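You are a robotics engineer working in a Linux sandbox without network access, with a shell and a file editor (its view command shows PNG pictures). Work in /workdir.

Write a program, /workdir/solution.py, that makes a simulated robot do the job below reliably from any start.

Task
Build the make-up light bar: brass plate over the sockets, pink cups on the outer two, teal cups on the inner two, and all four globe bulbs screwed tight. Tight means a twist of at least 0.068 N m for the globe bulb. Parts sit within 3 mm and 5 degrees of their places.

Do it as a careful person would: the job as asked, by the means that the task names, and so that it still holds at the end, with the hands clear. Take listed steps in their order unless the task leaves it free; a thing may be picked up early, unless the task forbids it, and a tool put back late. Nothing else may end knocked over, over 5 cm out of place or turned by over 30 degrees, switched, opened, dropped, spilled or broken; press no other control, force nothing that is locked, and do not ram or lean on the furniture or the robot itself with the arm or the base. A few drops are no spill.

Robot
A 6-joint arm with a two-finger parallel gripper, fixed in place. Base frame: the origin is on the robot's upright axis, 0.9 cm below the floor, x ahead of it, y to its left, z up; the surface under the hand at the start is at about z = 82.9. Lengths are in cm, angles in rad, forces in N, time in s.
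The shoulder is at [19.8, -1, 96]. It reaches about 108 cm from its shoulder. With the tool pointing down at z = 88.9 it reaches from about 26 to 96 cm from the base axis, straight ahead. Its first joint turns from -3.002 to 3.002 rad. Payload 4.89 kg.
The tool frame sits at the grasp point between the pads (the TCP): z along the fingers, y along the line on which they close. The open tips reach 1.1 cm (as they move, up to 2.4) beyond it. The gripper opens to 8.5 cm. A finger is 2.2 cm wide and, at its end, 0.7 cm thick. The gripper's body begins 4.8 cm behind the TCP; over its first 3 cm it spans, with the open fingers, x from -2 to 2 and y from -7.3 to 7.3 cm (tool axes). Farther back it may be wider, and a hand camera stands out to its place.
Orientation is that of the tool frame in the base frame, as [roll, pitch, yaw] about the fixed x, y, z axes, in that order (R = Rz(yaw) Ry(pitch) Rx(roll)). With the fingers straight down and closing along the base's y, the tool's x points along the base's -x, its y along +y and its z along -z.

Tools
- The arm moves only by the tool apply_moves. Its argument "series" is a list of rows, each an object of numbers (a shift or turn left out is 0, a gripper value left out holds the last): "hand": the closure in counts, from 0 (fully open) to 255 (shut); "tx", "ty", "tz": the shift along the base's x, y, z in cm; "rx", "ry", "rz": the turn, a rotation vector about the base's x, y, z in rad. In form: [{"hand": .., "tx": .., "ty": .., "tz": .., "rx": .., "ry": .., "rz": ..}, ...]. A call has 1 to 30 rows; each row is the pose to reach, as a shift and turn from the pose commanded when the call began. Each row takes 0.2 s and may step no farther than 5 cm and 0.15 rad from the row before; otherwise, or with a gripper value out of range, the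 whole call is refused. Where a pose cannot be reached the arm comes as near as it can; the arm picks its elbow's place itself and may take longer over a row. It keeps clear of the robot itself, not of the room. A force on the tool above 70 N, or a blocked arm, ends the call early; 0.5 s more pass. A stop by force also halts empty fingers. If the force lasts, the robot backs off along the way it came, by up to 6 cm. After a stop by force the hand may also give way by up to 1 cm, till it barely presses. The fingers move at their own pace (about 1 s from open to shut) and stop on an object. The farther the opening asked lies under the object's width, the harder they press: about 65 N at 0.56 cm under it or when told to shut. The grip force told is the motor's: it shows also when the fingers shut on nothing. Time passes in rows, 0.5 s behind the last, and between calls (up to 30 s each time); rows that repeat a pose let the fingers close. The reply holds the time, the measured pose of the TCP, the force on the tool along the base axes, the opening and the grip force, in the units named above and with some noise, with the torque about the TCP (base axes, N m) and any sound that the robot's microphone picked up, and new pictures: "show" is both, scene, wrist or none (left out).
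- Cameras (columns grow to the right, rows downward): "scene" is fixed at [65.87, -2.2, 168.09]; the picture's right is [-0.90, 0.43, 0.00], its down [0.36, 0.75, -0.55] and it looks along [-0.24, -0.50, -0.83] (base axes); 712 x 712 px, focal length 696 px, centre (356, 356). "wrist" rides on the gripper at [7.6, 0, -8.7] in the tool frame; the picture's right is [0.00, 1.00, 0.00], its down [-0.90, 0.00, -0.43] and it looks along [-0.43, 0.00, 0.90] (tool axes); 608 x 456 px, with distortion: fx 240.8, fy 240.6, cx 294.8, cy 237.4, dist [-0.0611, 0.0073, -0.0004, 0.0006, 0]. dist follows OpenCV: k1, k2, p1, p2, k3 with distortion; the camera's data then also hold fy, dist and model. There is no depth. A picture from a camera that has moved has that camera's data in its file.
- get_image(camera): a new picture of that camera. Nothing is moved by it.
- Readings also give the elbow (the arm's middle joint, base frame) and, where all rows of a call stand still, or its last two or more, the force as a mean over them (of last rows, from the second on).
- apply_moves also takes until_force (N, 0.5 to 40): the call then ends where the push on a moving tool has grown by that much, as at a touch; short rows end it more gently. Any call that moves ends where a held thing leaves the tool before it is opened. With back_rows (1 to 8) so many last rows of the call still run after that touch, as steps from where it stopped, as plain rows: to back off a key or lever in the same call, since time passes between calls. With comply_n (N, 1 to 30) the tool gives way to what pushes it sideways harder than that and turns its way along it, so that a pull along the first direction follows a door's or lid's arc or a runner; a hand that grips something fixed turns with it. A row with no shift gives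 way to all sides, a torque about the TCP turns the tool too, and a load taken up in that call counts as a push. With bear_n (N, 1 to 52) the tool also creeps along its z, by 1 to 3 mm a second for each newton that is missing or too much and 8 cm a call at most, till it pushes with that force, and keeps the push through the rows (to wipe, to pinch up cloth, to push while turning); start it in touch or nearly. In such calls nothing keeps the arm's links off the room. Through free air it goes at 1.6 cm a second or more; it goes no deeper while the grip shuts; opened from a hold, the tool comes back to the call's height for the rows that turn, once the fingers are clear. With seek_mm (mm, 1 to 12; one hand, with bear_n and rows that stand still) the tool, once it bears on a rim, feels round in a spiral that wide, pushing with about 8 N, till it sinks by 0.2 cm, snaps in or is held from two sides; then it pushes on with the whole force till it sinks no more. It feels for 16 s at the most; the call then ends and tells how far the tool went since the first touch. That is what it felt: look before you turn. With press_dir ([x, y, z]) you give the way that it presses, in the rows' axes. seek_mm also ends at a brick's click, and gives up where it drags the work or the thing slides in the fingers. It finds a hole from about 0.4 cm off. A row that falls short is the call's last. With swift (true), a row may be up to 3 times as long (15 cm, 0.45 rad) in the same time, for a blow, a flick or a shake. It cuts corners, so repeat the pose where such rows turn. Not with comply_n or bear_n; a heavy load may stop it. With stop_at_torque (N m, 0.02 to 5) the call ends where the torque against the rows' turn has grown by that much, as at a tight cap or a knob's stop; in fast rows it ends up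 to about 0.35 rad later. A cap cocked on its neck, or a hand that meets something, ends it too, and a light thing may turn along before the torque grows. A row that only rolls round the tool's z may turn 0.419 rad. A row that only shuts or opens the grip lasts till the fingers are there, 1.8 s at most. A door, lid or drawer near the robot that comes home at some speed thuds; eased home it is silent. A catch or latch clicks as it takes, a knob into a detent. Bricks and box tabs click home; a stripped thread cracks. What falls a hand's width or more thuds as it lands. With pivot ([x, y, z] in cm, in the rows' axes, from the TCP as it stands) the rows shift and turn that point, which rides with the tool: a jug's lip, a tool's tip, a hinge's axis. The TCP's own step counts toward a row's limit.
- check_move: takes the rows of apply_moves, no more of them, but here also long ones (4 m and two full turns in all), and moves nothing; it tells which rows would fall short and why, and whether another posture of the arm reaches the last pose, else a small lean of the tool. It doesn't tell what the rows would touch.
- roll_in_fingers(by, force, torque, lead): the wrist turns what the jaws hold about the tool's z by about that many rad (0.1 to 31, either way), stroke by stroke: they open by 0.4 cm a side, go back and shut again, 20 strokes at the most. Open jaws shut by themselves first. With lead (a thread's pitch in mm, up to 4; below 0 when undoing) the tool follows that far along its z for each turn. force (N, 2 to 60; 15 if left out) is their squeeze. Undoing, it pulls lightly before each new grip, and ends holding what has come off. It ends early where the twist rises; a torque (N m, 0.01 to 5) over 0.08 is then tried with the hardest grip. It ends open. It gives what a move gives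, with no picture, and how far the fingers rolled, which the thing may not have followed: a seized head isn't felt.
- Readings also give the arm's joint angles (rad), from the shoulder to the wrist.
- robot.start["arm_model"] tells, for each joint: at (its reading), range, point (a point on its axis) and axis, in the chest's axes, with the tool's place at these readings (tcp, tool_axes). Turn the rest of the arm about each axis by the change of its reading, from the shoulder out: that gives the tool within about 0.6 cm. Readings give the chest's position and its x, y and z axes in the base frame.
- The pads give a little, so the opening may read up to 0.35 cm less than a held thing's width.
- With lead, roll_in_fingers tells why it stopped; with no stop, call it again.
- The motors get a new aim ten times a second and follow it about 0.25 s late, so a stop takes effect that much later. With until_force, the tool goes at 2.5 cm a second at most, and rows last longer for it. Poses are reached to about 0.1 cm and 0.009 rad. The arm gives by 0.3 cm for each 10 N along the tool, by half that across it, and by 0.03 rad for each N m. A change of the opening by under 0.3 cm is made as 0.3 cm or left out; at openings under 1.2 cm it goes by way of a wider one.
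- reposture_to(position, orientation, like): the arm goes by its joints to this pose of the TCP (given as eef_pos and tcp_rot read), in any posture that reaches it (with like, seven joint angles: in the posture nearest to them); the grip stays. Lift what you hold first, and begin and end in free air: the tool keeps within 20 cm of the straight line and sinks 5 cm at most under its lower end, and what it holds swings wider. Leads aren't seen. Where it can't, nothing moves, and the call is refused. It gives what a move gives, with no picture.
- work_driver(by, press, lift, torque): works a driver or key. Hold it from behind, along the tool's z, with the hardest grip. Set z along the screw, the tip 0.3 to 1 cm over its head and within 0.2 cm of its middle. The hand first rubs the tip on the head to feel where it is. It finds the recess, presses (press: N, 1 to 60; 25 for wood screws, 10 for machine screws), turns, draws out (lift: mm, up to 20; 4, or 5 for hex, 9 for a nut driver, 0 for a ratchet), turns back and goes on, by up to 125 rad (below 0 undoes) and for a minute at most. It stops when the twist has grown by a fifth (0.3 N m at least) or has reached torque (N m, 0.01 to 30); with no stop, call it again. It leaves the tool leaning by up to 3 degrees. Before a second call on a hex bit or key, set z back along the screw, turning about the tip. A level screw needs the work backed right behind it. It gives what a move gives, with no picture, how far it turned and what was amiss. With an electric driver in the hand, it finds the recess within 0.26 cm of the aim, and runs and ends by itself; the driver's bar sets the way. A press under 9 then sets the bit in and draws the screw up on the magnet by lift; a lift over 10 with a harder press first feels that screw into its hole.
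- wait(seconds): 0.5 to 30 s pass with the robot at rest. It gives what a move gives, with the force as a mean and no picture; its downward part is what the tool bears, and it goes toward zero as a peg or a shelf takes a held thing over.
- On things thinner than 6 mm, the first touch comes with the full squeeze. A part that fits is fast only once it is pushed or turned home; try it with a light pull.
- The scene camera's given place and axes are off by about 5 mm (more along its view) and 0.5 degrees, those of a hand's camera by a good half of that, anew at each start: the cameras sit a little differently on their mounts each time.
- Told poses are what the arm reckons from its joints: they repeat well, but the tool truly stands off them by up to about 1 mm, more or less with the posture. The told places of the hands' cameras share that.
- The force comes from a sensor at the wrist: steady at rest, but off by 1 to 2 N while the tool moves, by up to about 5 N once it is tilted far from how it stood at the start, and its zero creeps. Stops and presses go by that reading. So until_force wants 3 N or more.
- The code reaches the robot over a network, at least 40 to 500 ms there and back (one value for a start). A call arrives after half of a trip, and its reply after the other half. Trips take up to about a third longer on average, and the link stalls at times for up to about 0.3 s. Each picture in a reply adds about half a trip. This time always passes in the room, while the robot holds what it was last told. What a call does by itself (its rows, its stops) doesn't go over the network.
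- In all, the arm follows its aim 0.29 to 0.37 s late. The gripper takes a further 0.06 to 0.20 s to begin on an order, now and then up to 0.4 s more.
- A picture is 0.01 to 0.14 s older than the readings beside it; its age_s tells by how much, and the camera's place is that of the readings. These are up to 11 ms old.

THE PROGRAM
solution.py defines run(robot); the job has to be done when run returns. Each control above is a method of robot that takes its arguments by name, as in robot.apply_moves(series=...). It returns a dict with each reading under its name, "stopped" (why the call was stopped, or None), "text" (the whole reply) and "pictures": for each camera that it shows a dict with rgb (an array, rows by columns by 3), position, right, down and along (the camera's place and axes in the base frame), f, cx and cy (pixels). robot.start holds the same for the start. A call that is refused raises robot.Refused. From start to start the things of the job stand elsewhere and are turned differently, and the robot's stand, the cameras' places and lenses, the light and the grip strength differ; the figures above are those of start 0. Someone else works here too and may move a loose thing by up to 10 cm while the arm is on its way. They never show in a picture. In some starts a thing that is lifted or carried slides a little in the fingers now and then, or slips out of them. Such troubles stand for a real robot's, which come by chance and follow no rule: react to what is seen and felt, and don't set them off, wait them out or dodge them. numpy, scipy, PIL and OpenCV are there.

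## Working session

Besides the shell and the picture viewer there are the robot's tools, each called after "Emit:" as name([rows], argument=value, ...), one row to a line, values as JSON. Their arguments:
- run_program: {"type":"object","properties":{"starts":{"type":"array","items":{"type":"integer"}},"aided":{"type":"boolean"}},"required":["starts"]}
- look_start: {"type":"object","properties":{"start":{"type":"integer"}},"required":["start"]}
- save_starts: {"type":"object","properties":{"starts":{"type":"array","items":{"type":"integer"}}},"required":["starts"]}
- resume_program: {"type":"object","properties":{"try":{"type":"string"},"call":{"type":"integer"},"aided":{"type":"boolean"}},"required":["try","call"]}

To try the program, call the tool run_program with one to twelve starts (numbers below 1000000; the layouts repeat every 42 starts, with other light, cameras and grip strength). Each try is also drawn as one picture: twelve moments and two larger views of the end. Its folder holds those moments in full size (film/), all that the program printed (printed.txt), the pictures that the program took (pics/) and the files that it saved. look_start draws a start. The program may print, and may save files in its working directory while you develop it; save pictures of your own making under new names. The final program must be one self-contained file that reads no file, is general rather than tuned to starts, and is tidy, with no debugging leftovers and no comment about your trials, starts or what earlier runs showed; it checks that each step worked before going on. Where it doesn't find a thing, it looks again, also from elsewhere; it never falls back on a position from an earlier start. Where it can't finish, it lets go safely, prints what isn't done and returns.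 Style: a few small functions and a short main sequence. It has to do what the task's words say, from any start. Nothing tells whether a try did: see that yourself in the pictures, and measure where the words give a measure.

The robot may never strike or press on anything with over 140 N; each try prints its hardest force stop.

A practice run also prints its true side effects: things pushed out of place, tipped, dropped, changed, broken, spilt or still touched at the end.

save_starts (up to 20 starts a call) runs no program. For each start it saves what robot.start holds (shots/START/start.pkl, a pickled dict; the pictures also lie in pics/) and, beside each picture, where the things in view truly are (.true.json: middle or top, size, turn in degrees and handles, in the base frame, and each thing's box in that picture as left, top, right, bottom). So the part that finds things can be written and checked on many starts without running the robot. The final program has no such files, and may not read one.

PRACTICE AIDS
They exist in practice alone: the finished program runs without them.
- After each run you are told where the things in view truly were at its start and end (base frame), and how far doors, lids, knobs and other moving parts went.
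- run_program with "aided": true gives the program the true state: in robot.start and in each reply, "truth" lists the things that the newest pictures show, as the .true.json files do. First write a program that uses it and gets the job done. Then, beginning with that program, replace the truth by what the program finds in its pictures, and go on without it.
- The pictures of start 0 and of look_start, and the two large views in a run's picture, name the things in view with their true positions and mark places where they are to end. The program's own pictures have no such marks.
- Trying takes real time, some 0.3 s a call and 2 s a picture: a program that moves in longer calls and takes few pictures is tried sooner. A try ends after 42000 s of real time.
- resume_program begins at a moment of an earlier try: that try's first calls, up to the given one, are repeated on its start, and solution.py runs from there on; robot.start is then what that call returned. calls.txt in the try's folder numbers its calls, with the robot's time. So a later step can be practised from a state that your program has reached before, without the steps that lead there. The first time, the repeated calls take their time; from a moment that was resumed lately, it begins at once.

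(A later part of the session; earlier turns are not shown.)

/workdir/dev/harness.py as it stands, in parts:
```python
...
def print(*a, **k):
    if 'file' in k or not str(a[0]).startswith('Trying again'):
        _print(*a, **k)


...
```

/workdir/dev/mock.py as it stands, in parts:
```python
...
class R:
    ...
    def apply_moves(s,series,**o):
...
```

Emit:
run_program(starts=[1012,1024,1025,1026,1027,1028,1029,1030,1031,1032,1033,1034], aided=false)

```text
start 1012: the program ran to its end; ended at 946 s after 433 calls; force stops 0; side effects: none; picture: runs/048_start1012/film.png
truly, at the start (base frame, cm): brass cover plate middle [16.4, -66.4, 83.0], turned 174.0 degrees; fluted socket cup middle [56.8, -59.4, 82.6], turned -36.0 degrees; fluted socket cup middle [49.5, -66.6, 83.2], turned 174.0 degrees; fluted socket cup middle [48.1, -79.8, 83.2], turned 174.0 degrees; fluted socket cup middle [48.8, -73.2, 83.2], turned 174.0 degrees; globe bulb middle [24.5, -76.5, 86.6], turned 174.0 degrees; globe bulb middle [16.6, -75.6, 86.6], turned 174.0 degrees; globe bulb middle [8.6, -74.8, 86.6], turned 174.0 degrees; globe bulb middle [0.6, -73.9, 86.6], turned 174.0 degrees
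truly, at the end (base frame, cm): brass cover plate middle [17.4, -57.4, 84.0], turned 174.0 degrees; fluted socket cup middle [30.1, -58.7, 85.7], turned -74.0 degrees; fluted socket cup middle [13.1, -56.9, 85.7], turned 140.0 degrees; fluted socket cup middle [21.6, -57.9, 85.7], turned 146.0 degrees; fluted socket cup middle [4.7, -56.0, 85.7], turned 145.0 degrees; globe bulb middle [30.1, -58.7, 89.0], turned 168.0 degrees; globe bulb middle [21.7, -57.8, 89.0], turned 168.0 degrees; globe bulb middle [13.2, -56.9, 89.0], turned 178.0 degrees; globe bulb middle [4.8, -56.0, 89.0], turned 178.0 degrees; light bar base middle [17.4, -57.4, 84.5], turned 174.0 degrees; light bar work board middle [26.0, -67.4, 82.7], turned 174.0 degrees; wax heat dial middle [36.9, -82.9, 85.0], turned to 0.0 degrees (shut 0.0, open 140.0); wax warmer middle [35.9, -91.6, 84.8], turned 174.0 degrees; wide middle drawer middle [46.3, -46.8, 70.7], slid to 2.65 (shut 0.0, open 24.0); nail lamp button middle [9.3, -91.7, 91.9], slid to -0.0 (shut 0.0, open 0.3); roller heater switch middle [51.5, -87.2, 83.8], turned to -0.0 degrees (shut 0.0, open 50.0)
truly, parts that move: nail lamp button slides from 0 (shut) to 3 (open) mm: -0 at the start, -0 to -0 on the way, -0 at the end; wax heat dial turns from 0 (shut) to 140 (open) degrees: 0 at the start, 0 to 0 on the way, 0 at the end; curling wand switch turns from 0 (shut) to 50 (open) degrees: -0 at the start, -0 to -0 on the way, -0 at the end; wide middle drawer slides from 0 (shut) to 240 (open) mm: 26.5 at the start, 26.5 to 26.5 on the way, 26.5 at the end; hair dryer switch turns from 0 (shut) to 50 (open) degrees: -0 at the start, -0 to -0 on the way, -0 at the end; roller heater switch turns from 0 (shut) to 50 (open) degrees: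 -0 at the start, -0 to -0 on the way, -0 at the end; roller heater lid turns from 0 (shut) to 95 (open) degrees: -0 at the start, -0 to -0 on the way, -0 at the end; sprung minus contact slides from 0 (shut) to 4 (open) mm: -0 at the start, -0 to -0 on the way, -0 at the end
The light bar is built.

start 1024: the program ran to its end; ended at 1004 s after 424 calls; force stops 0; side effects: none; picture: runs/048_start1024/film.png
truly, at the start (base frame, cm): brass cover plate middle [26.3, -63.1, 83.0], turned -172.0 degrees; fluted socket cup middle [65.2, -48.5, 82.0], turned -168.0 degrees; fluted socket cup middle [58.4, -55.0, 83.2], turned -172.0 degrees; fluted socket cup middle [60.4, -68.0, 83.2], turned -172.0 degrees; fluted socket cup middle [59.4, -61.5, 83.2], turned -172.0 degrees; globe bulb middle [36.7, -70.8, 86.6], turned -172.0 degrees; globe bulb middle [28.8, -72.0, 86.6], turned -172.0 degrees; globe bulb middle [20.9, -73.1, 86.6], turned -172.0 degrees; globe bulb middle [13.0, -74.3, 86.6], turned -172.0 degrees; light bar base middle [25.0, -54.1, 84.5], turned -172.0 degrees; curling wand switch middle [-3.3, -66.4, 85.5], turned to -0.0 degrees (shut 0.0, open 50.0); curling wand middle [-13.2, -68.4, 82.9], turned -172.0 degrees
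truly, at the end (base frame, cm): brass cover plate middle [25.1, -54.2, 84.0], turned -172.0 degrees; fluted socket cup middle [37.7, -52.4, 85.7], turned 160.0 degrees; fluted socket cup middle [20.9, -54.8, 85.7], turned 166.0 degrees; fluted socket cup middle [29.3, -53.7, 85.7], turned 167.0 degrees; fluted socket cup middle [12.5, -56.1, 85.7], turned 167.0 degrees; globe bulb middle [37.7, -52.3, 89.0], turned -173.0 degrees; globe bulb middle [29.3, -53.6, 89.0], turned -173.0 degrees; globe bulb middle [20.8, -54.8, 89.0], turned -163.0 degrees; globe bulb middle [12.4, -56.1, 89.0], turned -163.0 degrees; light bar base middle [25.0, -54.2, 84.5], turned -172.0 degrees; light bar work board middle [35.9, -61.6, 82.7], turned -172.0 degrees; wax heat dial middle [50.3, -73.9, 85.0], turned to 0.0 degrees (shut 0.0, open 140.0); wide middle drawer middle [50.8, -39.1, 70.7], slid to 0.0 (shut 0.0, open 24.0); wax warmer middle [51.6, -82.6, 84.8], turned -172.0 degrees; nail lamp button middle [25.8, -89.4, 91.9], slid to -0.0 (shut 0.0, open 0.3); roller heater switch middle [65.6, -74.4, 83.9], turned to -0.0 degrees (shut 0.0, open 50.0)
truly, parts that move: curling wand switch turns from 0 (shut) to 50 (open) degrees: -0 at the start, -0 to -0 on the way, -0 at the end; nail lamp button slides from 0 (shut) to 3 (open) mm: -0 at the start, -0 to -0 on the way, -0 at the end; wax heat dial turns from 0 (shut) to 140 (open) degrees: 0 at the start, 0 to 0 on the way, 0 at the end; roller drawer slides from 0 (shut) to 240 (open) mm: 0 at the start, 0 to 0 on the way, 0 at the end; wide middle drawer slides from 0 (shut) to 240 (open) mm: 0 at the start, 0 to 0 on the way, 0 at the end; roller heater switch turns from 0 (shut) to 50 (open) degrees: -0 at the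 start, -0 to -0 on the way, -0 at the end; hair dryer switch turns from 0 (shut) to 50 (open) degrees: -0 at the start, -0 to -0 on the way, -0 at the end; roller heater lid turns from 0 (shut) to 95 (open) degrees: -0 at the start, -0 to -0 on the way, -0 at the end
The light bar is built.

start 1025: the program ran to its end; ended at 852 s after 420 calls; force stops 0; side effects: none; picture: runs/048_start1025/film.png
truly, at the start (base frame, cm): brass cover plate middle [15.9, -66.1, 83.5], turned 170.0 degrees; fluted socket cup middle [55.3, -56.6, 82.6], turned 85.0 degrees; fluted socket cup middle [48.9, -68.6, 83.8], turned 170.0 degrees; fluted socket cup middle [46.6, -81.6, 83.8], turned 170.0 degrees; fluted socket cup middle [47.8, -75.1, 83.8], turned 170.0 degrees; globe bulb middle [23.3, -76.8, 87.1], turned 170.0 degrees; globe bulb middle [15.4, -75.4, 87.1], turned 170.0 degrees; globe bulb middle [7.6, -74.0, 87.1], turned 170.0 degrees; globe bulb middle [-0.3, -72.6, 87.1], turned 170.0 degrees; curling wand switch middle [-13.3, -60.0, 86.0], turned to -0.0 degrees (shut 0.0, open 50.0); light bar base middle [17.4, -57.3, 85.1], turned 170.0 degrees; curling wand middle [-23.2, -58.7, 83.4], turned 170.0 degrees; rechargeable cell middle [-15.3, -70.3, 82.4], turned -170.0 degrees; light bar work board middle [25.4, -67.8, 83.3], turned 170.0 degrees; lavender oil bottle pump middle [-33.5, -67.9, 97.2], slid to -0.0 (shut 0.0, open 1.4); roller drawer middle [-2.1, -37.9, 69.4], slid to 4.7 (shut 0.0, open 24.0)
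truly, at the end (base frame, cm): brass cover plate middle [17.5, -57.3, 84.5], turned 170.0 degrees; fluted socket cup middle [30.1, -59.5, 86.3], turned 47.0 degrees; fluted socket cup middle [13.3, -56.5, 86.3], turned 138.0 degrees; fluted socket cup middle [21.6, -58.0, 86.3], turned 141.0 degrees; fluted socket cup middle [4.9, -55.0, 86.3], turned 138.0 degrees; globe bulb middle [30.0, -59.5, 89.6], turned 160.0 degrees; globe bulb middle [21.7, -58.0, 89.6], turned 160.0 degrees; globe bulb middle [13.3, -56.5, 89.6], turned 170.0 degrees; globe bulb middle [4.9, -55.0, 89.6], turned 180.0 degrees; light bar base middle [17.5, -57.3, 85.1], turned 170.0 degrees; light bar work board middle [25.4, -67.8, 83.3], turned 170.0 degrees; wax heat dial middle [35.2, -84.0, 85.6], turned to 0.0 degrees (shut 0.0, open 140.0); wax warmer middle [33.7, -92.7, 85.3], turned 170.0 degrees; wide middle drawer middle [47.3, -47.5, 71.2], slid to 3.8 (shut 0.0, open 24.0); nail lamp button middle [7.1, -91.0, 92.5], slid to -0.0 (shut 0.0, open 0.3); roller heater switch middle [49.5, -89.3, 84.4], turned to -0.0 degrees (shut 0.0, open 50.0)
truly, parts that move: curling wand switch turns from 0 (shut) to 50 (open) degrees: -0 at the start, -0 to -0 on the way, -0 at the end; lavender oil bottle pump slides from 0 (shut) to 14 (open) mm: -0 at the start, -0 to -0 on the way, -0 at the end; roller drawer slides from 0 (shut) to 240 (open) mm: 47 at the start, 47 to 47 on the way, 47 at the end; nail lamp button slides from 0 (shut) to 3 (open) mm: -0 at the start, -0 to -0 on the way, -0 at the end; wax heat dial turns from 0 (shut) to 140 (open) degrees: 0 at the start, 0 to 0 on the way, 0 at the end; wide middle drawer slides from 0 (shut) to 240 (open) mm: 38 at the start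, 38 to 38 on the way, 38 at the end; roller heater switch turns from 0 (shut) to 50 (open) degrees: -0 at the start, -0 to -0 on the way, -0 at the end; hair dryer switch turns from 0 (shut) to 50 (open) degrees: -0 at the start, -0 to -0 on the way, -0 at the end
The light bar is built.

start 1026: the program ran to its end; ended at 910 s after 420 calls; force stops 0; side effects: none; picture: runs/048_start1026/film.png
truly, at the start (base frame, cm): brass cover plate middle [66.6, 17.8, 83.6], turned -102.0 degrees; fluted socket cup middle [55.8, 55.5, 82.7], turned 29.0 degrees; fluted socket cup middle [70.0, 50.8, 83.9], turned -102.0 degrees; fluted socket cup middle [83.0, 48.1, 83.9], turned -102.0 degrees; fluted socket cup middle [76.5, 49.5, 83.9], turned -102.0 degrees; globe bulb middle [77.5, 25.0, 87.2], turned -102.0 degrees; globe bulb middle [75.9, 17.1, 87.2], turned -102.0 degrees; globe bulb middle [74.2, 9.3, 87.2], turned -102.0 degrees; globe bulb middle [72.6, 1.5, 87.2], turned -102.0 degrees
truly, at the end (base frame, cm): brass cover plate middle [57.8, 19.7, 84.6], turned -102.0 degrees; fluted socket cup middle [60.4, 32.3, 86.4], turned -22.0 degrees; fluted socket cup middle [56.9, 15.6, 86.4], turned -145.0 degrees; fluted socket cup middle [58.7, 23.9, 86.4], turned -138.0 degrees; fluted socket cup middle [55.2, 7.3, 86.4], turned -136.0 degrees; globe bulb middle [60.4, 32.2, 89.7], turned -123.0 degrees; globe bulb middle [58.6, 23.9, 89.7], turned -113.0 degrees; globe bulb middle [56.9, 15.6, 89.7], turned -113.0 degrees; globe bulb middle [55.2, 7.2, 89.7], turned -103.0 degrees; light bar base middle [57.8, 19.7, 85.2], turned -102.0 degrees; light bar work board middle [68.6, 27.3, 83.4], turned -102.0 degrees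; wax heat dial middle [85.0, 36.7, 85.7], turned to 0.0 degrees (shut 0.0, open 140.0); wax warmer middle [93.6, 34.9, 85.4], turned -102.0 degrees; nail lamp button middle [91.2, 8.3, 92.6], slid to -0.0 (shut 0.0, open 0.3); roller heater switch middle [90.7, 50.8, 84.5], turned to -0.0 degrees (shut 0.0, open 50.0); hair dryer middle [80.9, 62.0, 85.3], turned -102.0 degrees
truly, parts that move: nail lamp button slides from 0 (shut) to 3 (open) mm: -0 at the start, -0 to -0 on the way, -0 at the end; wax heat dial turns from 0 (shut) to 140 (open) degrees: 0 at the start, 0 to 0 on the way, 0 at the end; curling wand switch turns from 0 (shut) to 50 (open) degrees: -0 at the start, -0 to -0 on the way, -0 at the end; roller heater switch turns from 0 (shut) to 50 (open) degrees: -0 at the start, -0 to -0 on the way, -0 at the end; hair dryer switch turns from 0 (shut) to 50 (open) degrees: -0 at the start, -0 to -0 on the way, -0 at the end; roller heater lid turns from 0 (shut) to 95 (open) degrees: -0 at the start, -0 to -0 on the way, -0 at the end; sprung minus contact slides from 0 (shut) to 4 (open) mm: -0 at the start, -0 to -0 on the way, -0 at the end
The light bar is built.

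start 1027: the program ran to its end; ended at 1345 s after 740 calls; force stops 0; side effects: none; picture: runs/048_start1027/film.png
truly, at the start (base frame, cm): brass cover plate middle [26.2, -68.5, 84.3], turned 171.0 degrees; fluted socket cup middle [67.1, -61.7, 83.4], turned -75.0 degrees; fluted socket cup middle [59.3, -70.6, 84.6], turned 171.0 degrees; fluted socket cup middle [57.1, -83.6, 84.6], turned 171.0 degrees; fluted socket cup middle [58.2, -77.1, 84.6], turned 171.0 degrees; globe bulb middle [33.8, -79.1, 87.9], turned 171.0 degrees; globe bulb middle [25.9, -77.8, 87.9], turned 171.0 degrees; globe bulb middle [18.0, -76.5, 87.9], turned 171.0 degrees; globe bulb middle [10.1, -75.2, 87.9], turned 171.0 degrees; light bar base middle [27.6, -59.6, 85.9], turned 171.0 degrees; light bar work board middle [35.7, -70.1, 84.1], turned 171.0 degrees; curling wand switch middle [-3.1, -62.7, 86.8], turned to -0.0 degrees (shut 0.0, open 50.0)
truly, at the end (base frame, cm): brass cover plate middle [21.9, -58.0, 85.3], turned 173.0 degrees; fluted socket cup middle [34.7, -59.3, 87.1], turned -114.0 degrees; fluted socket cup middle [17.8, -57.4, 87.1], turned 140.0 degrees; fluted socket cup middle [26.2, -58.4, 87.1], turned 139.0 degrees; fluted socket cup middle [9.3, -56.4, 87.1], turned 144.0 degrees; globe bulb middle [29.1, -77.1, 87.9], turned 173.0 degrees; globe bulb middle [21.2, -76.2, 87.9], turned 173.0 degrees; globe bulb middle [17.8, -57.5, 90.4], turned 171.0 degrees; globe bulb middle [9.3, -56.5, 90.4], turned 174.0 degrees; light bar base middle [22.0, -58.0, 85.9], turned 173.0 degrees; light bar work board middle [30.7, -68.0, 84.1], turned 173.0 degrees; curling wand switch middle [-3.1, -62.7, 86.8], turned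 to -0.0 degrees (shut 0.0, open 50.0); nail lamp button middle [17.7, -93.5, 93.3], slid to -0.0 (shut 0.0, open 0.3); rechargeable cell middle [-4.9, -73.1, 83.2], turned -169.0 degrees; curling wand middle [-13.0, -61.6, 84.2], turned 171.0 degrees; wax heat dial middle [45.8, -86.1, 86.4], turned to 0.0 degrees (shut 0.0, open 140.0)
truly, parts that move: curling wand switch turns from 0 (shut) to 50 (open) degrees: -0 at the start, -0 to -0 on the way, -0 at the end; nail lamp button slides from 0 (shut) to 3 (open) mm: -0 at the start, -0 to -0 on the way, -0 at the end; wax heat dial turns from 0 (shut) to 140 (open) degrees: 0 at the start, 0 to 0 on the way, 0 at the end; roller heater switch turns from 0 (shut) to 50 (open) degrees: -0 at the start, -0 to -0 on the way, -0 at the end; hair dryer switch turns from 0 (shut) to 50 (open) degrees: -0 at the start, -0 to -0 on the way, -0 at the end; roller heater lid turns from 0 (shut) to 95 (open) degrees: -0 at the start, -0 to -0 on the way, -0 at the end; sprung minus contact slides from 0 (shut) to 4 (open) mm: -0 at the start, -0 to -0 on the way, -0 at the end; cleaner start button slides from 0 (shut) to 3 (open) mm: -0 at the start, -0 to -0 on the way, -0 at the end
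Trying again: the pink cup is not in the fingers.
Trying again: the bulb is not in the fingers.
Trying again: the bulb is not in the fingers.
Trying again: the bulb is not in the fingers.
Trying again: the bulb is not in the fingers.
Trying again: the bulb is not in the fingers.
Trying again: the bulb is not in the fingers.
Stopped: this step does not work out. Not done: tightening bulb 2, the bulb in socket 3, tightening bulb 3, the bulb in socket 4, tightening bulb 4.

start 1028: the program ran to its end; ended at 843 s after 420 calls; force stops 0; side effects: none; picture: runs/048_start1028/film.png
truly, at the start (base frame, cm): brass cover plate middle [36.6, -59.8, 83.2], turned 179.0 degrees; fluted socket cup middle [77.6, -51.2, 82.2], turned -123.0 degrees; fluted socket cup middle [69.6, -57.0, 83.4], turned 179.0 degrees; fluted socket cup middle [69.4, -70.2, 83.4], turned 179.0 degrees; fluted socket cup middle [69.5, -63.6, 83.4], turned 179.0 degrees; globe bulb middle [45.6, -69.1, 86.8], turned 179.0 degrees; globe bulb middle [37.6, -69.0, 86.8], turned 179.0 degrees; globe bulb middle [29.6, -68.9, 86.8], turned 179.0 degrees; globe bulb middle [21.6, -68.7, 86.8], turned 179.0 degrees; light bar base middle [36.7, -50.8, 84.7], turned 179.0 degrees
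truly, at the end (base frame, cm): brass cover plate middle [36.7, -50.8, 84.2], turned 179.0 degrees; fluted socket cup middle [49.5, -51.0, 85.9], turned -172.0 degrees; fluted socket cup middle [32.5, -50.6, 85.9], turned 137.0 degrees; fluted socket cup middle [41.0, -50.8, 85.9], turned 137.0 degrees; fluted socket cup middle [24.0, -50.5, 85.9], turned 138.0 degrees; globe bulb middle [49.5, -51.0, 89.2], turned 158.0 degrees; globe bulb middle [41.0, -50.9, 89.2], turned 168.0 degrees; globe bulb middle [32.5, -50.7, 89.2], turned 168.0 degrees; globe bulb middle [24.0, -50.5, 89.2], turned 178.0 degrees; light bar base middle [36.7, -50.8, 84.7], turned 179.0 degrees; light bar work board middle [46.3, -59.9, 82.9], turned 179.0 degrees; wax heat dial middle [58.5, -74.4, 85.2], turned to 0.0 degrees (shut 0.0, open 140.0); wax warmer middle [58.4, -83.2, 85.0], turned 179.0 degrees; nail lamp button middle [31.9, -85.7, 92.1], slid to -0.0 (shut 0.0, open 0.3); roller heater switch middle [73.5, -77.4, 84.0], turned to -0.0 degrees (shut 0.0, open 50.0); hair dryer middle [82.7, -65.6, 84.8], turned 179.0 degrees
truly, parts that move: nail lamp button slides from 0 (shut) to 3 (open) mm: -0 at the start, -0 to -0 on the way, -0 at the end; wax heat dial turns from 0 (shut) to 140 (open) degrees: 0 at the start, 0 to 0 on the way, 0 at the end; curling wand switch turns from 0 (shut) to 50 (open) degrees: -0 at the start, -0 to -0 on the way, -0 at the end; roller heater switch turns from 0 (shut) to 50 (open) degrees: -0 at the start, -0 to -0 on the way, -0 at the end; hair dryer switch turns from 0 (shut) to 50 (open) degrees: -0 at the start, -0 to -0 on the way, -0 at the end; roller heater lid turns from 0 (shut) to 95 (open) degrees: -0 at the start, -0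 to -0 on the way, -0 at the end; cleaner start button slides from 0 (shut) to 3 (open) mm: -0 at the start, -0 to -0 on the way, -0 at the end; sprung minus contact slides from 0 (shut) to 4 (open) mm: -0 at the start, -0 to -0 on the way, -0 at the end
The light bar is built.

start 1029: the program ran to its end; ended at 822 s after 420 calls; force stops 0; side effects: none; picture: runs/048_start1029/film.png
truly, at the start (base frame, cm): brass cover plate middle [49.9, 47.6, 83.7], turned -78.0 degrees; fluted socket cup middle [28.6, 81.2, 83.5], turned -146.0 degrees; fluted socket cup middle [39.6, 79.1, 84.0], turned -78.0 degrees; fluted socket cup middle [52.5, 82.0, 84.0], turned -78.0 degrees; fluted socket cup middle [46.0, 80.5, 84.0], turned -78.0 degrees; globe bulb middle [56.9, 58.6, 87.3], turned -78.0 degrees; globe bulb middle [58.7, 50.8, 87.3], turned -78.0 degrees; globe bulb middle [60.4, 42.9, 87.3], turned -78.0 degrees; globe bulb middle [62.1, 35.1, 87.3], turned -78.0 degrees; light bar base middle [41.2, 45.7, 85.3], turned -78.0 degrees; light bar work board middle [47.8, 57.1, 83.5], turned -78.0 degrees; curling wand switch middle [55.4, 18.3, 86.2], turned to -0.0 degrees (shut 0.0, open 50.0)
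truly, at the end (base frame, cm): brass cover plate middle [41.1, 45.7, 84.7], turned -78.0 degrees; fluted socket cup middle [38.4, 58.2, 86.5], turned 92.0 degrees; fluted socket cup middle [42.1, 41.6, 86.5], turned -124.0 degrees; fluted socket cup middle [40.2, 49.9, 86.5], turned -122.0 degrees; fluted socket cup middle [43.9, 33.3, 86.5], turned -117.0 degrees; globe bulb middle [38.3, 58.2, 89.8], turned -105.0 degrees; globe bulb middle [40.2, 49.9, 89.8], turned -95.0 degrees; globe bulb middle [42.0, 41.6, 89.8], turned -95.0 degrees; globe bulb middle [43.8, 33.3, 89.8], turned -85.0 degrees; light bar base middle [41.1, 45.7, 85.3], turned -78.0 degrees; light bar work board middle [47.8, 57.1, 83.5], turned -78.0 degrees; wax heat dial middle [59.0, 72.3, 85.8], turned to 0.0 degrees (shut 0.0, open 140.0); wax warmer middle [67.6, 74.3, 85.5], turned -78.0 degrees; nail lamp button middle [76.3, 49.0, 92.7], slid to -0.0 (shut 0.0, open 0.3); roller heater switch middle [58.5, 87.6, 84.6], turned to -0.0 degrees (shut 0.0, open 50.0); hair dryer middle [44.9, 93.8, 85.4], turned -78.0 degrees
truly, parts that move: curling wand switch turns from 0 (shut) to 50 (open) degrees: -0 at the start, -0 to -0 on the way, -0 at the end; nail lamp button slides from 0 (shut) to 3 (open) mm: -0 at the start, -0 to -0 on the way, -0 at the end; wax heat dial turns from 0 (shut) to 140 (open) degrees: 0 at the start, 0 to 0 on the way, 0 at the end; roller heater switch turns from 0 (shut) to 50 (open) degrees: -0 at the start, -0 to -0 on the way, -0 at the end; hair dryer switch turns from 0 (shut) to 50 (open) degrees: -0 at the start, -0 to -0 on the way, -0 at the end; roller heater lid turns from 0 (shut) to 95 (open) degrees: -0 at the start, -0 to -0 on the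 way, -0 at the end; sprung minus contact slides from 0 (shut) to 4 (open) mm: -0 at the start, -0 to -0 on the way, -0 at the end
The light bar is built.

start 1030: the program ran to its end; ended at 924 s after 430 calls; force stops 0; side effects: none; picture: runs/048_start1030/film.png
truly, at the start (base frame, cm): brass cover plate middle [30.6, -61.4, 83.4], turned -180.0 degrees; fluted socket cup middle [65.9, -47.4, 83.2], turned 47.0 degrees; fluted socket cup middle [63.6, -57.9, 83.7], turned -180.0 degrees; fluted socket cup middle [63.7, -71.1, 83.7], turned -180.0 degrees; fluted socket cup middle [63.7, -64.5, 83.7], turned -180.0 degrees; globe bulb middle [39.9, -70.5, 87.0], turned -180.0 degrees; globe bulb middle [31.9, -70.5, 87.0], turned -180.0 degrees; globe bulb middle [23.9, -70.6, 87.0], turned -180.0 degrees; globe bulb middle [15.9, -70.6, 87.0], turned -180.0 degrees
truly, at the end (base frame, cm): brass cover plate middle [30.2, -52.4, 84.4], turned -180.0 degrees; fluted socket cup middle [43.0, -52.3, 86.2], turned 14.0 degrees; fluted socket cup middle [26.0, -52.3, 86.2], turned 149.0 degrees; fluted socket cup middle [34.5, -52.3, 86.2], turned 146.0 degrees; fluted socket cup middle [17.4, -52.4, 86.2], turned 159.0 degrees; globe bulb middle [43.0, -52.2, 89.5], turned 161.0 degrees; globe bulb middle [34.5, -52.3, 89.5], turned 171.0 degrees; globe bulb middle [26.0, -52.4, 89.5], turned -179.0 degrees; globe bulb middle [17.5, -52.4, 89.5], turned -179.0 degrees; light bar base middle [30.2, -52.3, 85.0], turned -180.0 degrees; light bar work board middle [40.0, -61.2, 83.2], turned -179.0 degrees; wax heat dial middle [52.9, -75.4, 85.5], turned to 0.0 degrees (shut 0.0, open 140.0); wax warmer middle [53.0,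 -84.2, 85.2], turned -180.0 degrees; nail lamp button middle [26.5, -87.4, 92.4], slid to -0.0 (shut 0.0, open 0.3); roller heater switch middle [67.9, -78.1, 84.3], turned to -0.0 degrees (shut 0.0, open 50.0); nail lamp middle [32.0, -85.3, 86.7], turned -180.0 degrees
truly, parts that move: nail lamp button slides from 0 (shut) to 3 (open) mm: -0 at the start, -0 to -0 on the way, -0 at the end; wax heat dial turns from 0 (shut) to 140 (open) degrees: 0 at the start, 0 to 0 on the way, 0 at the end; curling wand switch turns from 0 (shut) to 50 (open) degrees: -0 at the start, -0 to -0 on the way, -0 at the end; roller heater switch turns from 0 (shut) to 50 (open) degrees: -0 at the start, -0 to -0 on the way, -0 at the end; hair dryer switch turns from 0 (shut) to 50 (open) degrees: -0 at the start, -0 to -0 on the way, -0 at the end; roller heater lid turns from 0 (shut) to 95 (open) degrees: -0 at the start, -0 to -0 on the way, -0 at the end; sprung minus contact slides from 0 (shut) to 4 (open) mm: -0 at the start, -0 to -0 on the way, -0 at the end
The light bar is built.

start 1031: the program ran to its end; ended at 929 s after 449 calls; force stops 0; side effects: none; picture: runs/048_start1031/film.png
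truly, at the start (base frame, cm): brass cover plate middle [43.0, -55.8, 84.7], turned -166.0 degrees; fluted socket cup middle [78.8, -35.9, 83.7], turned 59.0 degrees; fluted socket cup middle [74.2, -44.5, 84.9], turned -166.0 degrees; fluted socket cup middle [77.5, -57.3, 84.9], turned -166.0 degrees; fluted socket cup middle [75.8, -50.9, 84.9], turned -166.0 degrees; globe bulb middle [54.2, -62.5, 88.3], turned -166.0 degrees; globe bulb middle [46.5, -64.5, 88.3], turned -166.0 degrees; globe bulb middle [38.7, -66.4, 88.3], turned -166.0 degrees; globe bulb middle [31.0, -68.4, 88.3], turned -166.0 degrees; lavender oil bottle pump middle [-1.2, -77.8, 98.4], slid to -0.0 (shut 0.0, open 1.4); curling wand switch middle [13.9, -62.2, 87.2], turned to -0.0 degrees (shut 0.0, open 50.0); curling wand middle [4.3, -65.2, 84.6], turned -166.0 degrees; lavender oil bottle middle [-1.1, -78.4, 89.4], turned -166.0 degrees; rose face cloth middle [-14.0, -49.1, 83.0], its own corners [[-24.4, -63.1, 83.0], [-0.8, -59.7, 83.0], [-4.0, -35.8, 83.0], [-27.6, -39.2, 83.0]], 100% lying open; rechargeable cell middle [16.4, -72.5, 83.6], turned -146.0 degrees; diffuser button middle [2.0, -84.2, 84.8], slid to -0.0 (shut 0.0, open 0.3)
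truly, at the end (base frame, cm): brass cover plate middle [40.9, -47.2, 85.7], turned -166.0 degrees; fluted socket cup middle [53.3, -44.1, 87.4], turned 16.0 degrees; fluted socket cup middle [36.8, -48.2, 87.4], turned 156.0 degrees; fluted socket cup middle [45.0, -46.1, 87.4], turned 159.0 degrees; fluted socket cup middle [28.6, -50.3, 87.4], turned 163.0 degrees; globe bulb middle [53.2, -44.0, 90.7], turned 178.0 degrees; globe bulb middle [45.0, -46.1, 90.7], turned -172.0 degrees; globe bulb middle [36.8, -48.1, 90.7], turned -172.0 degrees; globe bulb middle [28.5, -50.2, 90.7], turned -162.0 degrees; light bar base middle [40.9, -47.1, 86.2], turned -166.0 degrees; light bar work board middle [52.4, -53.5, 84.4], turned -166.0 degrees; wax heat dial middle [68.1, -64.2, 86.7], turned to 0.0 degrees (shut 0.0, open 140.0); wide middle drawer middle [64.9, -29.6, 72.4], slid to 0.0 (shut 0.0, open 24.0); wax warmer middle [70.2, -72.7, 86.5], turned -166.0 degrees; nail lamp button middle [45.3, -82.1, 93.6], slid to -0.0 (shut 0.0, open 0.3); roller heater switch middle [83.3, -63.1, 85.6], turned to -0.0 degrees (shut 0.0, open 50.0)
truly, parts that move: lavender oil bottle pump slides from 0 (shut) to 14 (open) mm: -0 at the start, -0 to -0 on the way, -0 at the end; curling wand switch turns from 0 (shut) to 50 (open) degrees: -0 at the start, -0 to -0 on the way, -0 at the end; diffuser button slides from 0 (shut) to 3 (open) mm: -0 at the start, -0 to -0 on the way, -0 at the end; sprung minus contact slides from 0 (shut) to 4 (open) mm: -0 at the start, -0 to -0 on the way, -0 at the end; nail lamp button slides from 0 (shut) to 3 (open) mm: -0 at the start, -0 to -0 on the way, -0 at the end; wax heat dial turns from 0 (shut) to 140 (open) degrees: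 0 at the start, 0 to 0 on the way, 0 at the end; roller drawer slides from 0 (shut) to 240 (open) mm: 45.4 at the start, 45.4 to 45.4 on the way, 45.4 at the end; wide middle drawer slides from 0 (shut) to 240 (open) mm: 0 at the start, 0 to 0 on the way, 0 at the end
Trying again: the pink cup is not in the fingers.
The light bar is built.

start 1032: the program ran to its end; ended at 958 s after 448 calls; force stops 0; side effects: none; picture: runs/048_start1032/film.png
truly, at the start (base frame, cm): brass cover plate middle [36.3, -61.8, 84.4], turned 179.0 degrees; fluted socket cup middle [68.5, -47.4, 83.5], turned 70.0 degrees; fluted socket cup middle [69.4, -59.2, 84.7], turned 179.0 degrees; fluted socket cup middle [69.1, -72.4, 84.7], turned 179.0 degrees; fluted socket cup middle [69.3, -65.8, 84.7], turned 179.0 degrees; globe bulb middle [45.4, -71.2, 88.0], turned 179.0 degrees; globe bulb middle [37.4, -71.0, 88.0], turned 179.0 degrees; globe bulb middle [29.4, -70.9, 88.0], turned 179.0 degrees; globe bulb middle [21.4, -70.7, 88.0], turned 179.0 degrees; light bar base middle [36.5, -52.8, 86.0], turned 179.0 degrees; light bar work board middle [46.0, -62.0, 84.2], turned 179.0 degrees
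truly, at the end (base frame, cm): brass cover plate middle [36.4, -52.8, 85.4], turned 179.0 degrees; fluted socket cup middle [23.7, -52.6, 87.2], turned 20.0 degrees; fluted socket cup middle [32.3, -52.6, 87.2], turned 140.0 degrees; fluted socket cup middle [40.8, -52.9, 87.2], turned 140.0 degrees; fluted socket cup middle [49.2, -53.2, 87.2], turned 134.0 degrees; globe bulb middle [49.2, -53.1, 90.5], turned 158.0 degrees; globe bulb middle [40.7, -52.9, 90.5], turned 167.0 degrees; globe bulb middle [32.2, -52.7, 90.5], turned 167.0 degrees; globe bulb middle [23.7, -52.5, 90.5], turned 178.0 degrees; light bar base middle [36.5, -52.8, 86.0], turned 179.0 degrees; light bar work board middle [46.0, -62.0, 84.2], turned 179.0 degrees; wax heat dial middle [58.2, -76.5, 86.5], turned to 0.0 degrees (shut 0.0, open 140.0); wax warmer middle [58.1, -85.3, 86.2], turned 179.0 degrees; nail lamp button middle [31.5, -87.7, 93.4], slid to -0.0 (shut 0.0, open 0.3); roller heater switch middle [73.2, -79.5, 85.3], turned to -0.0 degrees (shut 0.0, open 50.0); hair dryer middle [82.4, -67.8, 86.1], turned 179.0 degrees
truly, parts that move: curling wand switch turns from 0 (shut) to 50 (open) degrees: -0 at the start, -0 to -0 on the way, -0 at the end; nail lamp button slides from 0 (shut) to 3 (open) mm: -0 at the start, -0 to -0 on the way, -0 at the end; wax heat dial turns from 0 (shut) to 140 (open) degrees: 0 at the start, 0 to 0 on the way, 0 at the end; roller heater switch turns from 0 (shut) to 50 (open) degrees: -0 at the start, -0 to -0 on the way, -0 at the end; hair dryer switch turns from 0 (shut) to 50 (open) degrees: -0 at the start, -0 to -0 on the way, -0 at the end; roller heater lid turns from 0 (shut) to 95 (open) degrees: -0 at the start, -0 to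 -0 on the way, -0 at the end; sprung minus contact slides from 0 (shut) to 4 (open) mm: -0 at the start, -0 to -0 on the way, -0 at the end
Trying again: the pink cup is not in the fingers.
The light bar is built.

start 1033: the program ran to its end; ended at 821 s after 420 calls; force stops 0; side effects: none; picture: runs/048_start1033/film.png
truly, at the start (base frame, cm): brass cover plate middle [60.6, 27.4, 83.0], turned -93.0 degrees; fluted socket cup middle [49.6, 68.7, 82.0], turned -66.0 degrees; fluted socket cup middle [59.0, 60.5, 83.2], turned -93.0 degrees; fluted socket cup middle [72.2, 59.9, 83.2], turned -93.0 degrees; fluted socket cup middle [65.6, 60.2, 83.2], turned -93.0 degrees; globe bulb middle [70.2, 36.1, 86.6], turned -93.0 degrees; globe bulb middle [69.8, 28.1, 86.6], turned -93.0 degrees; globe bulb middle [69.4, 20.1, 86.6], turned -93.0 degrees; globe bulb middle [69.0, 12.2, 86.6], turned -93.0 degrees; light bar base middle [51.6, 27.9, 84.5], turned -93.0 degrees; curling wand switch middle [58.0, -2.3, 85.5], turned to -0.0 degrees (shut 0.0, open 50.0); light bar work board middle [61.1, 37.1, 82.7], turned -93.0 degrees; curling wand middle [58.0, -12.3, 82.9], turned -93.0 degrees; rechargeable cell middle [68.5, -3.0, 81.9], turned -73.0 degrees; nail lamp button middle [86.3, 21.8, 91.9], slid to -0.0 (shut 0.0, open 0.3); curling wand cord middle [84.9, 4.6, 85.9]
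truly, at the end (base frame, cm): brass cover plate middle [51.6, 27.9, 84.0], turned -93.0 degrees; fluted socket cup middle [52.3, 40.6, 85.7], turned -120.0 degrees; fluted socket cup middle [51.4, 23.6, 85.7], turned -137.0 degrees; fluted socket cup middle [51.8, 32.1, 85.7], turned -134.0 degrees; fluted socket cup middle [50.8, 15.2, 85.7], turned -138.0 degrees; globe bulb middle [52.3, 40.6, 89.0], turned -116.0 degrees; globe bulb middle [51.8, 32.1, 89.0], turned -106.0 degrees; globe bulb middle [51.4, 23.6, 89.0], turned -106.0 degrees; globe bulb middle [50.9, 15.1, 89.0], turned -96.0 degrees; light bar base middle [51.6, 27.8, 84.5], turned -93.0 degrees; light bar work board middle [61.1, 37.1, 82.7], turned -93.0 degrees; wax heat dial middle [75.9, 48.8, 85.0], turned to 0.0 degrees (shut 0.0, open 140.0); wax warmer middle [84.7, 48.4, 84.8], turned -93.0 degrees; nail lamp button middle [86.3, 21.8, 91.9], slid to -0.0 (shut 0.0, open 0.3); roller heater switch middle [79.5, 63.7, 83.9], turned to -0.0 degrees (shut 0.0, open 50.0); hair dryer middle [68.0, 73.3, 84.6], turned -93.0 degrees
truly, parts that move: curling wand switch turns from 0 (shut) to 50 (open) degrees: -0 at the start, -0 to -0 on the way, -0 at the end; nail lamp button slides from 0 (shut) to 3 (open) mm: -0 at the start, -0 to -0 on the way, -0 at the end; wax heat dial turns from 0 (shut) to 140 (open) degrees: 0 at the start, 0 to 0 on the way, 0 at the end; roller heater switch turns from 0 (shut) to 50 (open) degrees: -0 at the start, -0 to -0 on the way, -0 at the end; hair dryer switch turns from 0 (shut) to 50 (open) degrees: -0 at the start, -0 to -0 on the way, -0 at the end; roller heater lid turns from 0 (shut) to 95 (open) degrees: -0 at the start, -0 to -0 on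 the way, -0 at the end; sprung minus contact slides from 0 (shut) to 4 (open) mm: -0 at the start, -0 to -0 on the way, -0 at the end
The light bar is built.

start 1034: the program ran to its end; ended at 1006 s after 462 calls; force stops 0; side effects: none; picture: runs/048_start1034/film.png
truly, at the start (base frame, cm): brass cover plate middle [63.0, 20.7, 83.8], turned -101.0 degrees; fluted socket cup middle [57.0, 57.9, 83.8], turned -112.0 degrees; fluted socket cup middle [66.3, 53.7, 84.0], turned -101.0 degrees; fluted socket cup middle [79.2, 51.1, 84.0], turned -101.0 degrees; fluted socket cup middle [72.7, 52.4, 84.0], turned -101.0 degrees; globe bulb middle [73.8, 27.9, 87.4], turned -101.0 degrees; globe bulb middle [72.3, 20.0, 87.4], turned -101.0 degrees; globe bulb middle [70.7, 12.2, 87.4], turned -101.0 degrees; globe bulb middle [69.1, 4.4, 87.4], turned -101.0 degrees; light bar base middle [54.2, 22.4, 85.3], turned -101.0 degrees; curling wand switch middle [56.2, -8.4, 86.3], turned to -0.0 degrees (shut 0.0, open 50.0); light bar work board middle [64.9, 30.2, 83.5], turned -101.0 degrees; nail lamp button middle [87.6, 11.3, 92.7], slid to -0.0 (shut 0.0, open 0.3); curling wand middle [54.7, -18.3, 83.7], turned -101.0 degrees; rechargeable cell middle [66.5, -10.5, 82.7], turned -81.0 degrees; nail lamp middle [86.8, 17.1, 87.1], turned -101.0 degrees
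truly, at the end (base frame, cm): brass cover plate middle [54.1, 22.5, 84.8], turned -101.0 degrees; fluted socket cup middle [56.7, 35.0, 86.5], turned 111.0 degrees; fluted socket cup middle [53.3, 18.4, 86.5], turned -145.0 degrees; fluted socket cup middle [55.0, 26.7, 86.5], turned -139.0 degrees; fluted socket cup middle [51.7, 10.0, 86.5], turned -144.0 degrees; globe bulb middle [56.7, 35.0, 89.8], turned -123.0 degrees; globe bulb middle [55.0, 26.7, 89.8], turned -123.0 degrees; globe bulb middle [53.3, 18.3, 89.8], turned -113.0 degrees; globe bulb middle [51.6, 10.0, 89.8], turned -103.0 degrees; light bar base middle [54.1, 22.5, 85.3], turned -101.0 degrees; light bar work board middle [64.9, 30.2, 83.5], turned -101.0 degrees; wax heat dial middle [81.3, 39.6, 85.8], turned to 0.0 degrees (shut 0.0, open 140.0); wax warmer middle [89.9, 37.9, 85.6], turned -101.0 degrees; nail lamp button middle [87.6, 11.3, 92.7], slid to -0.0 (shut 0.0, open 0.3); roller heater switch middle [87.0, 53.8, 84.7], turned to -0.0 degrees (shut 0.0, open 50.0); hair dryer middle [77.0, 65.0, 85.4], turned -101.0 degrees
truly, parts that move: curling wand switch turns from 0 (shut) to 50 (open) degrees: -0 at the start, -0 to -0 on the way, -0 at the end; nail lamp button slides from 0 (shut) to 3 (open) mm: -0 at the start, -0 to -0 on the way, -0 at the end; wax heat dial turns from 0 (shut) to 140 (open) degrees: 0 at the start, 0 to 0 on the way, 0 at the end; roller heater switch turns from 0 (shut) to 50 (open) degrees: -0 at the start, -0 to -0 on the way, -0 at the end; hair dryer switch turns from 0 (shut) to 50 (open) degrees: -0 at the start, -0 to -0 on the way, -0 at the end; roller heater lid turns from 0 (shut) to 95 (open) degrees: -0 at the start, -0 to -0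 on the way, -0 at the end; sprung minus contact slides from 0 (shut) to 4 (open) mm: -0 at the start, -0 to -0 on the way, -0 at the end
Trying again: the teal cup is not in the fingers.
The light bar is built.
```

```bash
cd /workdir && python - <<'E'
L=[l.split() for l in open('runs/048_start1027/calls.txt')]
print(' '.join(f"{L[i][0]}:{'c' if L[i][3]=='check_move' else ''}{float(L[i][1])-float(L[i-1][1]):.1f}" + (f"[{L[i][1]}]" if i%20==0 else '') for i in range(215,375)))
E
ls runs/048_start1027/pics | grep wrist.png | tail -n +48 | cut -c1-3 | tr '\n' ' '
```

```text
216:1.1 217:c0.4 218:1.8 219:c0.6 220:1.7 221:1.9[450.6] 222:3.9 223:3.3 224:3.0 225:1.5 226:1.1 227:2.3 228:5.1 229:1.9 230:3.1 231:2.1 232:5.2 233:1.9 234:3.1 235:2.0 236:5.1 237:1.9 238:3.1 239:2.1 240:5.1 241:1.9[509.3] 242:3.1 243:1.7 244:2.4 245:6.4 246:1.5 247:6.7 248:4.7 249:1.5 250:1.9 251:2.5 252:1.1 253:1.1 254:c0.3 255:2.3 256:c0.6 257:1.7 258:1.8 259:c0.4 260:2.2 261:2.5[555.7] 262:c0.3 263:2.1 264:c0.6 265:1.7 266:c1.1 267:1.1 268:1.5 269:4.5 270:3.1 271:2.5 272:1.5 273:1.3 274:1.9 275:1.5 276:2.5 277:2.5 278:1.9 279:2.5 280:1.2 281:1.1[592.1] 282:c0.3 283:2.1 284:c0.5 285:1.7 286:2.0 287:3.9 288:3.3 289:2.9 290:1.5 291:1.1 292:2.1 293:5.1 294:1.7 295:3.1 296:2.1 297:5.1 298:2.0 299:3.2 300:2.1 301:5.1[643.0] 302:1.9 303:3.1 304:2.8 305:5.1 306:1.9 307:3.1 308:2.1 309:2.4 310:8.7 311:1.5 312:6.7 313:6.3 314:1.5 315:1.3 316:1.5 317:1.1 318:1.6 319:1.2 320:1.5 321:1.2[699.5] 322:1.5 323:1.1 324:1.5 325:1.3 326:1.5 327:1.1 328:1.5 329:1.2 330:1.6 331:1.2 332:1.5 333:1.1 334:1.6 335:1.2 336:1.5 337:1.1 338:1.5 339:1.3 340:1.5 341:1.2[726.5] 342:1.5 343:1.1 344:1.6 345:1.1 346:1.6 347:1.1 348:1.5 349:1.2 350:1.6 351:1.2 352:1.5 353:1.1 354:1.6 355:1.1 356:1.6 357:1.1 358:1.6 359:1.1 360:1.6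 361:1.1[753.4] 362:1.5 363:1.2 364:1.6 365:1.2 366:1.5 367:1.1 368:1.6 369:1.1 370:1.6 371:1.1 372:1.6 373:1.1 374:1.6 375:1.1
225 227 231 234 236 247 255 257 296 298 301 304 306 317 326 328 473 475 622 624 
```

View /workdir/runs/048_start1027/film.png

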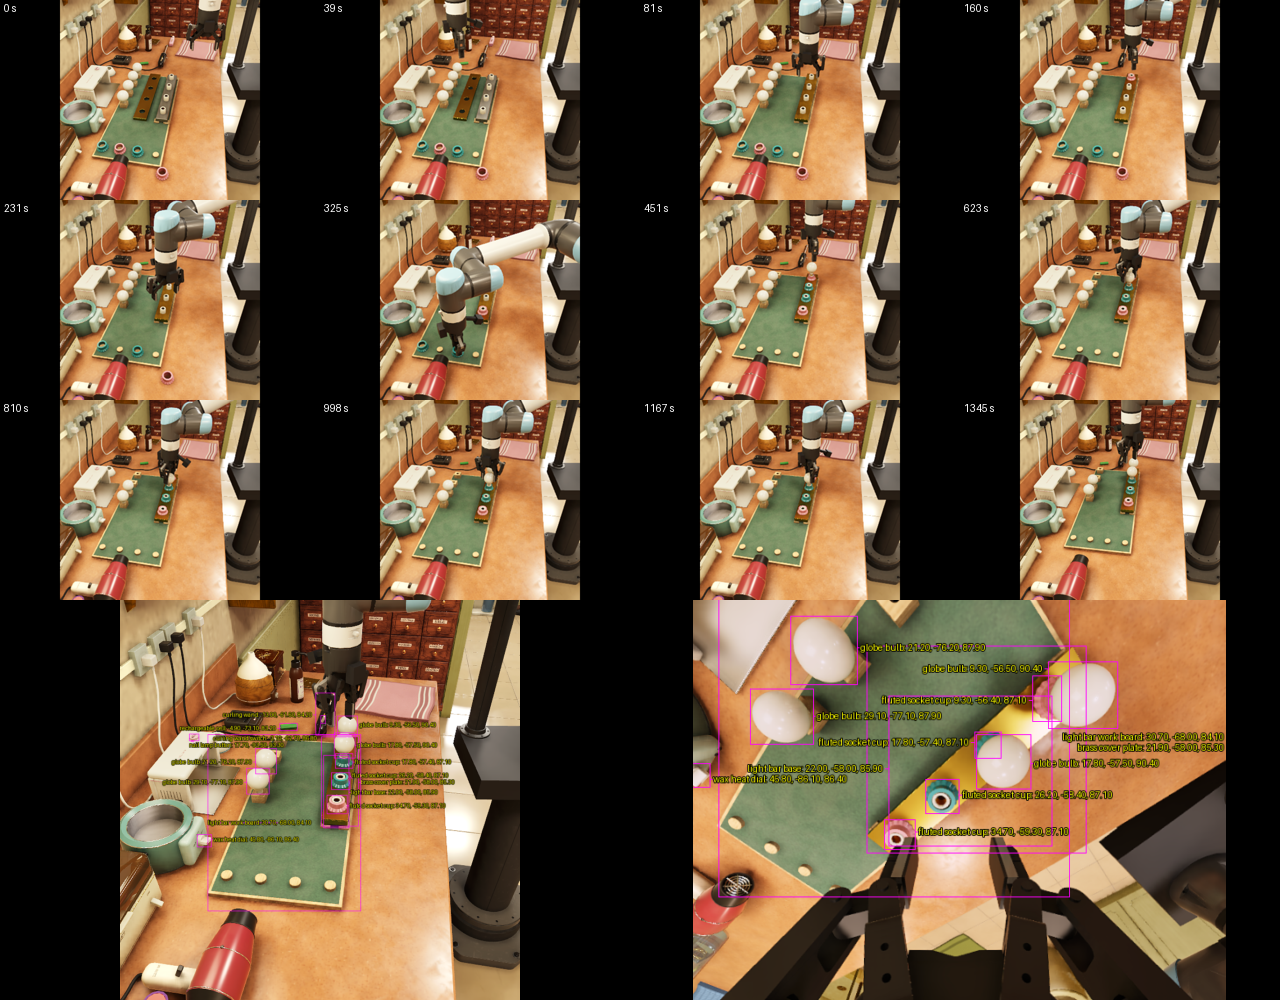

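```bash
cd /workdir && cat > solution.py <<'E'
import numpy as np
def show(tag,r):
    print(tag, r['clock'], r['eef_pos'], r['tcp_rot'][2], 'F', r['contact_force'], 'T', r['torque'], r['width'], r['gripper_force'], 'j', r['joint angles'][-1], r['stopped'])
def run(robot):
    show('start', robot.start)
    for i in range(2):
        show('nudge', robot.apply_moves(series=[{'rz':-0.01}]*3))
        show('twist', robot.apply_moves(series=[{'rz':-0.23*k/29,'tz':-0.0093*k/29} for k in range(1,30)], stop_at_torque=0.2))
    show('wait', robot.wait(seconds=1))
E
```

```text
(no output)
```

Emit:
resume_program(try="048_start1027", call=313, aided=true)

```text
start 1027: the program ran to its end; ended at 696 s after 5 calls; force stops 0; side effects: bar bulb2 is still touched; picture: runs/049_start1027/film.png
truly, at the start (base frame, cm): brass cover plate middle [26.2, -68.5, 84.3], turned 171.0 degrees; fluted socket cup middle [67.1, -61.7, 83.4], turned -75.0 degrees; fluted socket cup middle [59.3, -70.6, 84.6], turned 171.0 degrees; fluted socket cup middle [57.1, -83.6, 84.6], turned 171.0 degrees; fluted socket cup middle [58.2, -77.1, 84.6], turned 171.0 degrees; globe bulb middle [33.8, -79.1, 87.9], turned 171.0 degrees; globe bulb middle [25.9, -77.8, 87.9], turned 171.0 degrees; globe bulb middle [18.0, -76.5, 87.9], turned 171.0 degrees; globe bulb middle [10.1, -75.2, 87.9], turned 171.0 degrees; light bar base middle [27.6, -59.6, 85.9], turned 171.0 degrees; light bar work board middle [35.7, -70.1, 84.1], turned 171.0 degrees; curling wand switch middle [-3.1, -62.7, 86.8], turned to -0.0 degrees (shut 0.0, open 50.0)
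truly, at the end (base frame, cm): brass cover plate middle [27.6, -59.6, 85.3], turned 171.0 degrees; fluted socket cup middle [40.2, -61.8, 87.1], turned -116.0 degrees; fluted socket cup middle [23.5, -59.1, 87.1], turned 137.0 degrees; fluted socket cup middle [31.9, -60.4, 87.1], turned 136.0 degrees; fluted socket cup middle [15.1, -57.6, 87.1], turned 141.0 degrees; globe bulb middle [33.8, -79.1, 87.9], turned 171.0 degrees; globe bulb middle [25.9, -77.8, 87.9], turned 171.0 degrees; globe bulb middle [23.5, -59.0, 90.4], turned 161.0 degrees; globe bulb middle [15.1, -57.6, 90.4], turned 171.0 degrees; light bar base middle [27.7, -59.7, 85.9], turned 171.0 degrees; light bar work board middle [35.7, -70.1, 84.1], turned 171.0 degrees; curling wand switch middle [-3.1, -62.7, 86.8], turned to -0.0 degrees (shut 0.0, open 50.0); rechargeable cell middle [-4.9, -73.1, 83.2], turned -169.0 degrees; curling wand middle [-13.0, -61.6, 84.2], turned 171.0 degrees; nail lamp button middle [17.7, -93.5, 93.3], slid to -0.0 (shut 0.0, open 0.3); wax heat dial middle [45.8, -86.1, 86.4], turned to 0.0 degrees (shut 0.0, open 140.0)
truly, parts that move: curling wand switch turns from 0 (shut) to 50 (open) degrees: -0 at the start, -0 to -0 on the way, -0 at the end; nail lamp button slides from 0 (shut) to 3 (open) mm: -0 at the start, -0 to -0 on the way, -0 at the end; wax heat dial turns from 0 (shut) to 140 (open) degrees: 0 at the start, 0 to 0 on the way, 0 at the end; roller heater switch turns from 0 (shut) to 50 (open) degrees: -0 at the start, -0 to -0 on the way, -0 at the end; hair dryer switch turns from 0 (shut) to 50 (open) degrees: -0 at the start, -0 to -0 on the way, -0 at the end; roller heater lid turns from 0 (shut) to 95 (open) degrees: -0 at the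 start, -0 to -0 on the way, -0 at the end; sprung minus contact slides from 0 (shut) to 4 (open) mm: -0 at the start, -0 to -0 on the way, -0 at the end
start 688.6 [23.5, -59.05, 92.39] 1.2 F [-0.9, -0.9, -0.8] T [0.13, -0.09, 0.06] 4.96 18.1 j 0.44 stopped in row 28: the torque grew by the amount asked; the commanded pose is now the measured one
nudge 690.1 [23.5, -59.04, 92.39] 1.197 F [-0.7, -0.8, -0.6] T [0.12, -0.06, 0.13] 4.96 17.9 j 0.445 None
twist 691.4 [23.5, -59.04, 92.39] 1.197 F [-0.7, -0.8, -0.7] T [0.11, -0.06, 0.06] 4.96 17.6 j 0.443 stopped in row 2: the torque grew by the amount asked; the commanded pose is now the measured one
nudge 692.9 [23.5, -59.04, 92.38] 1.192 F [-1.0, -1.2, -0.7] T [0.17, -0.1, 0.1] 4.96 17.6 j 0.449 None
twist 694.0 [23.5, -59.04, 92.38] 1.194 F [-0.9, -1.1, -0.6] T [0.15, -0.11, 0.05] 4.96 17.4 j 0.447 stopped in row 2: the torque grew by the amount asked; the commanded pose is now the measured one
wait 695.9 [23.5, -59.04, 92.38] 1.194 F [-0.7, -0.8, -1.0] T [0.11, -0.07, 0.04] 4.96 17.9 j 0.447 None
```

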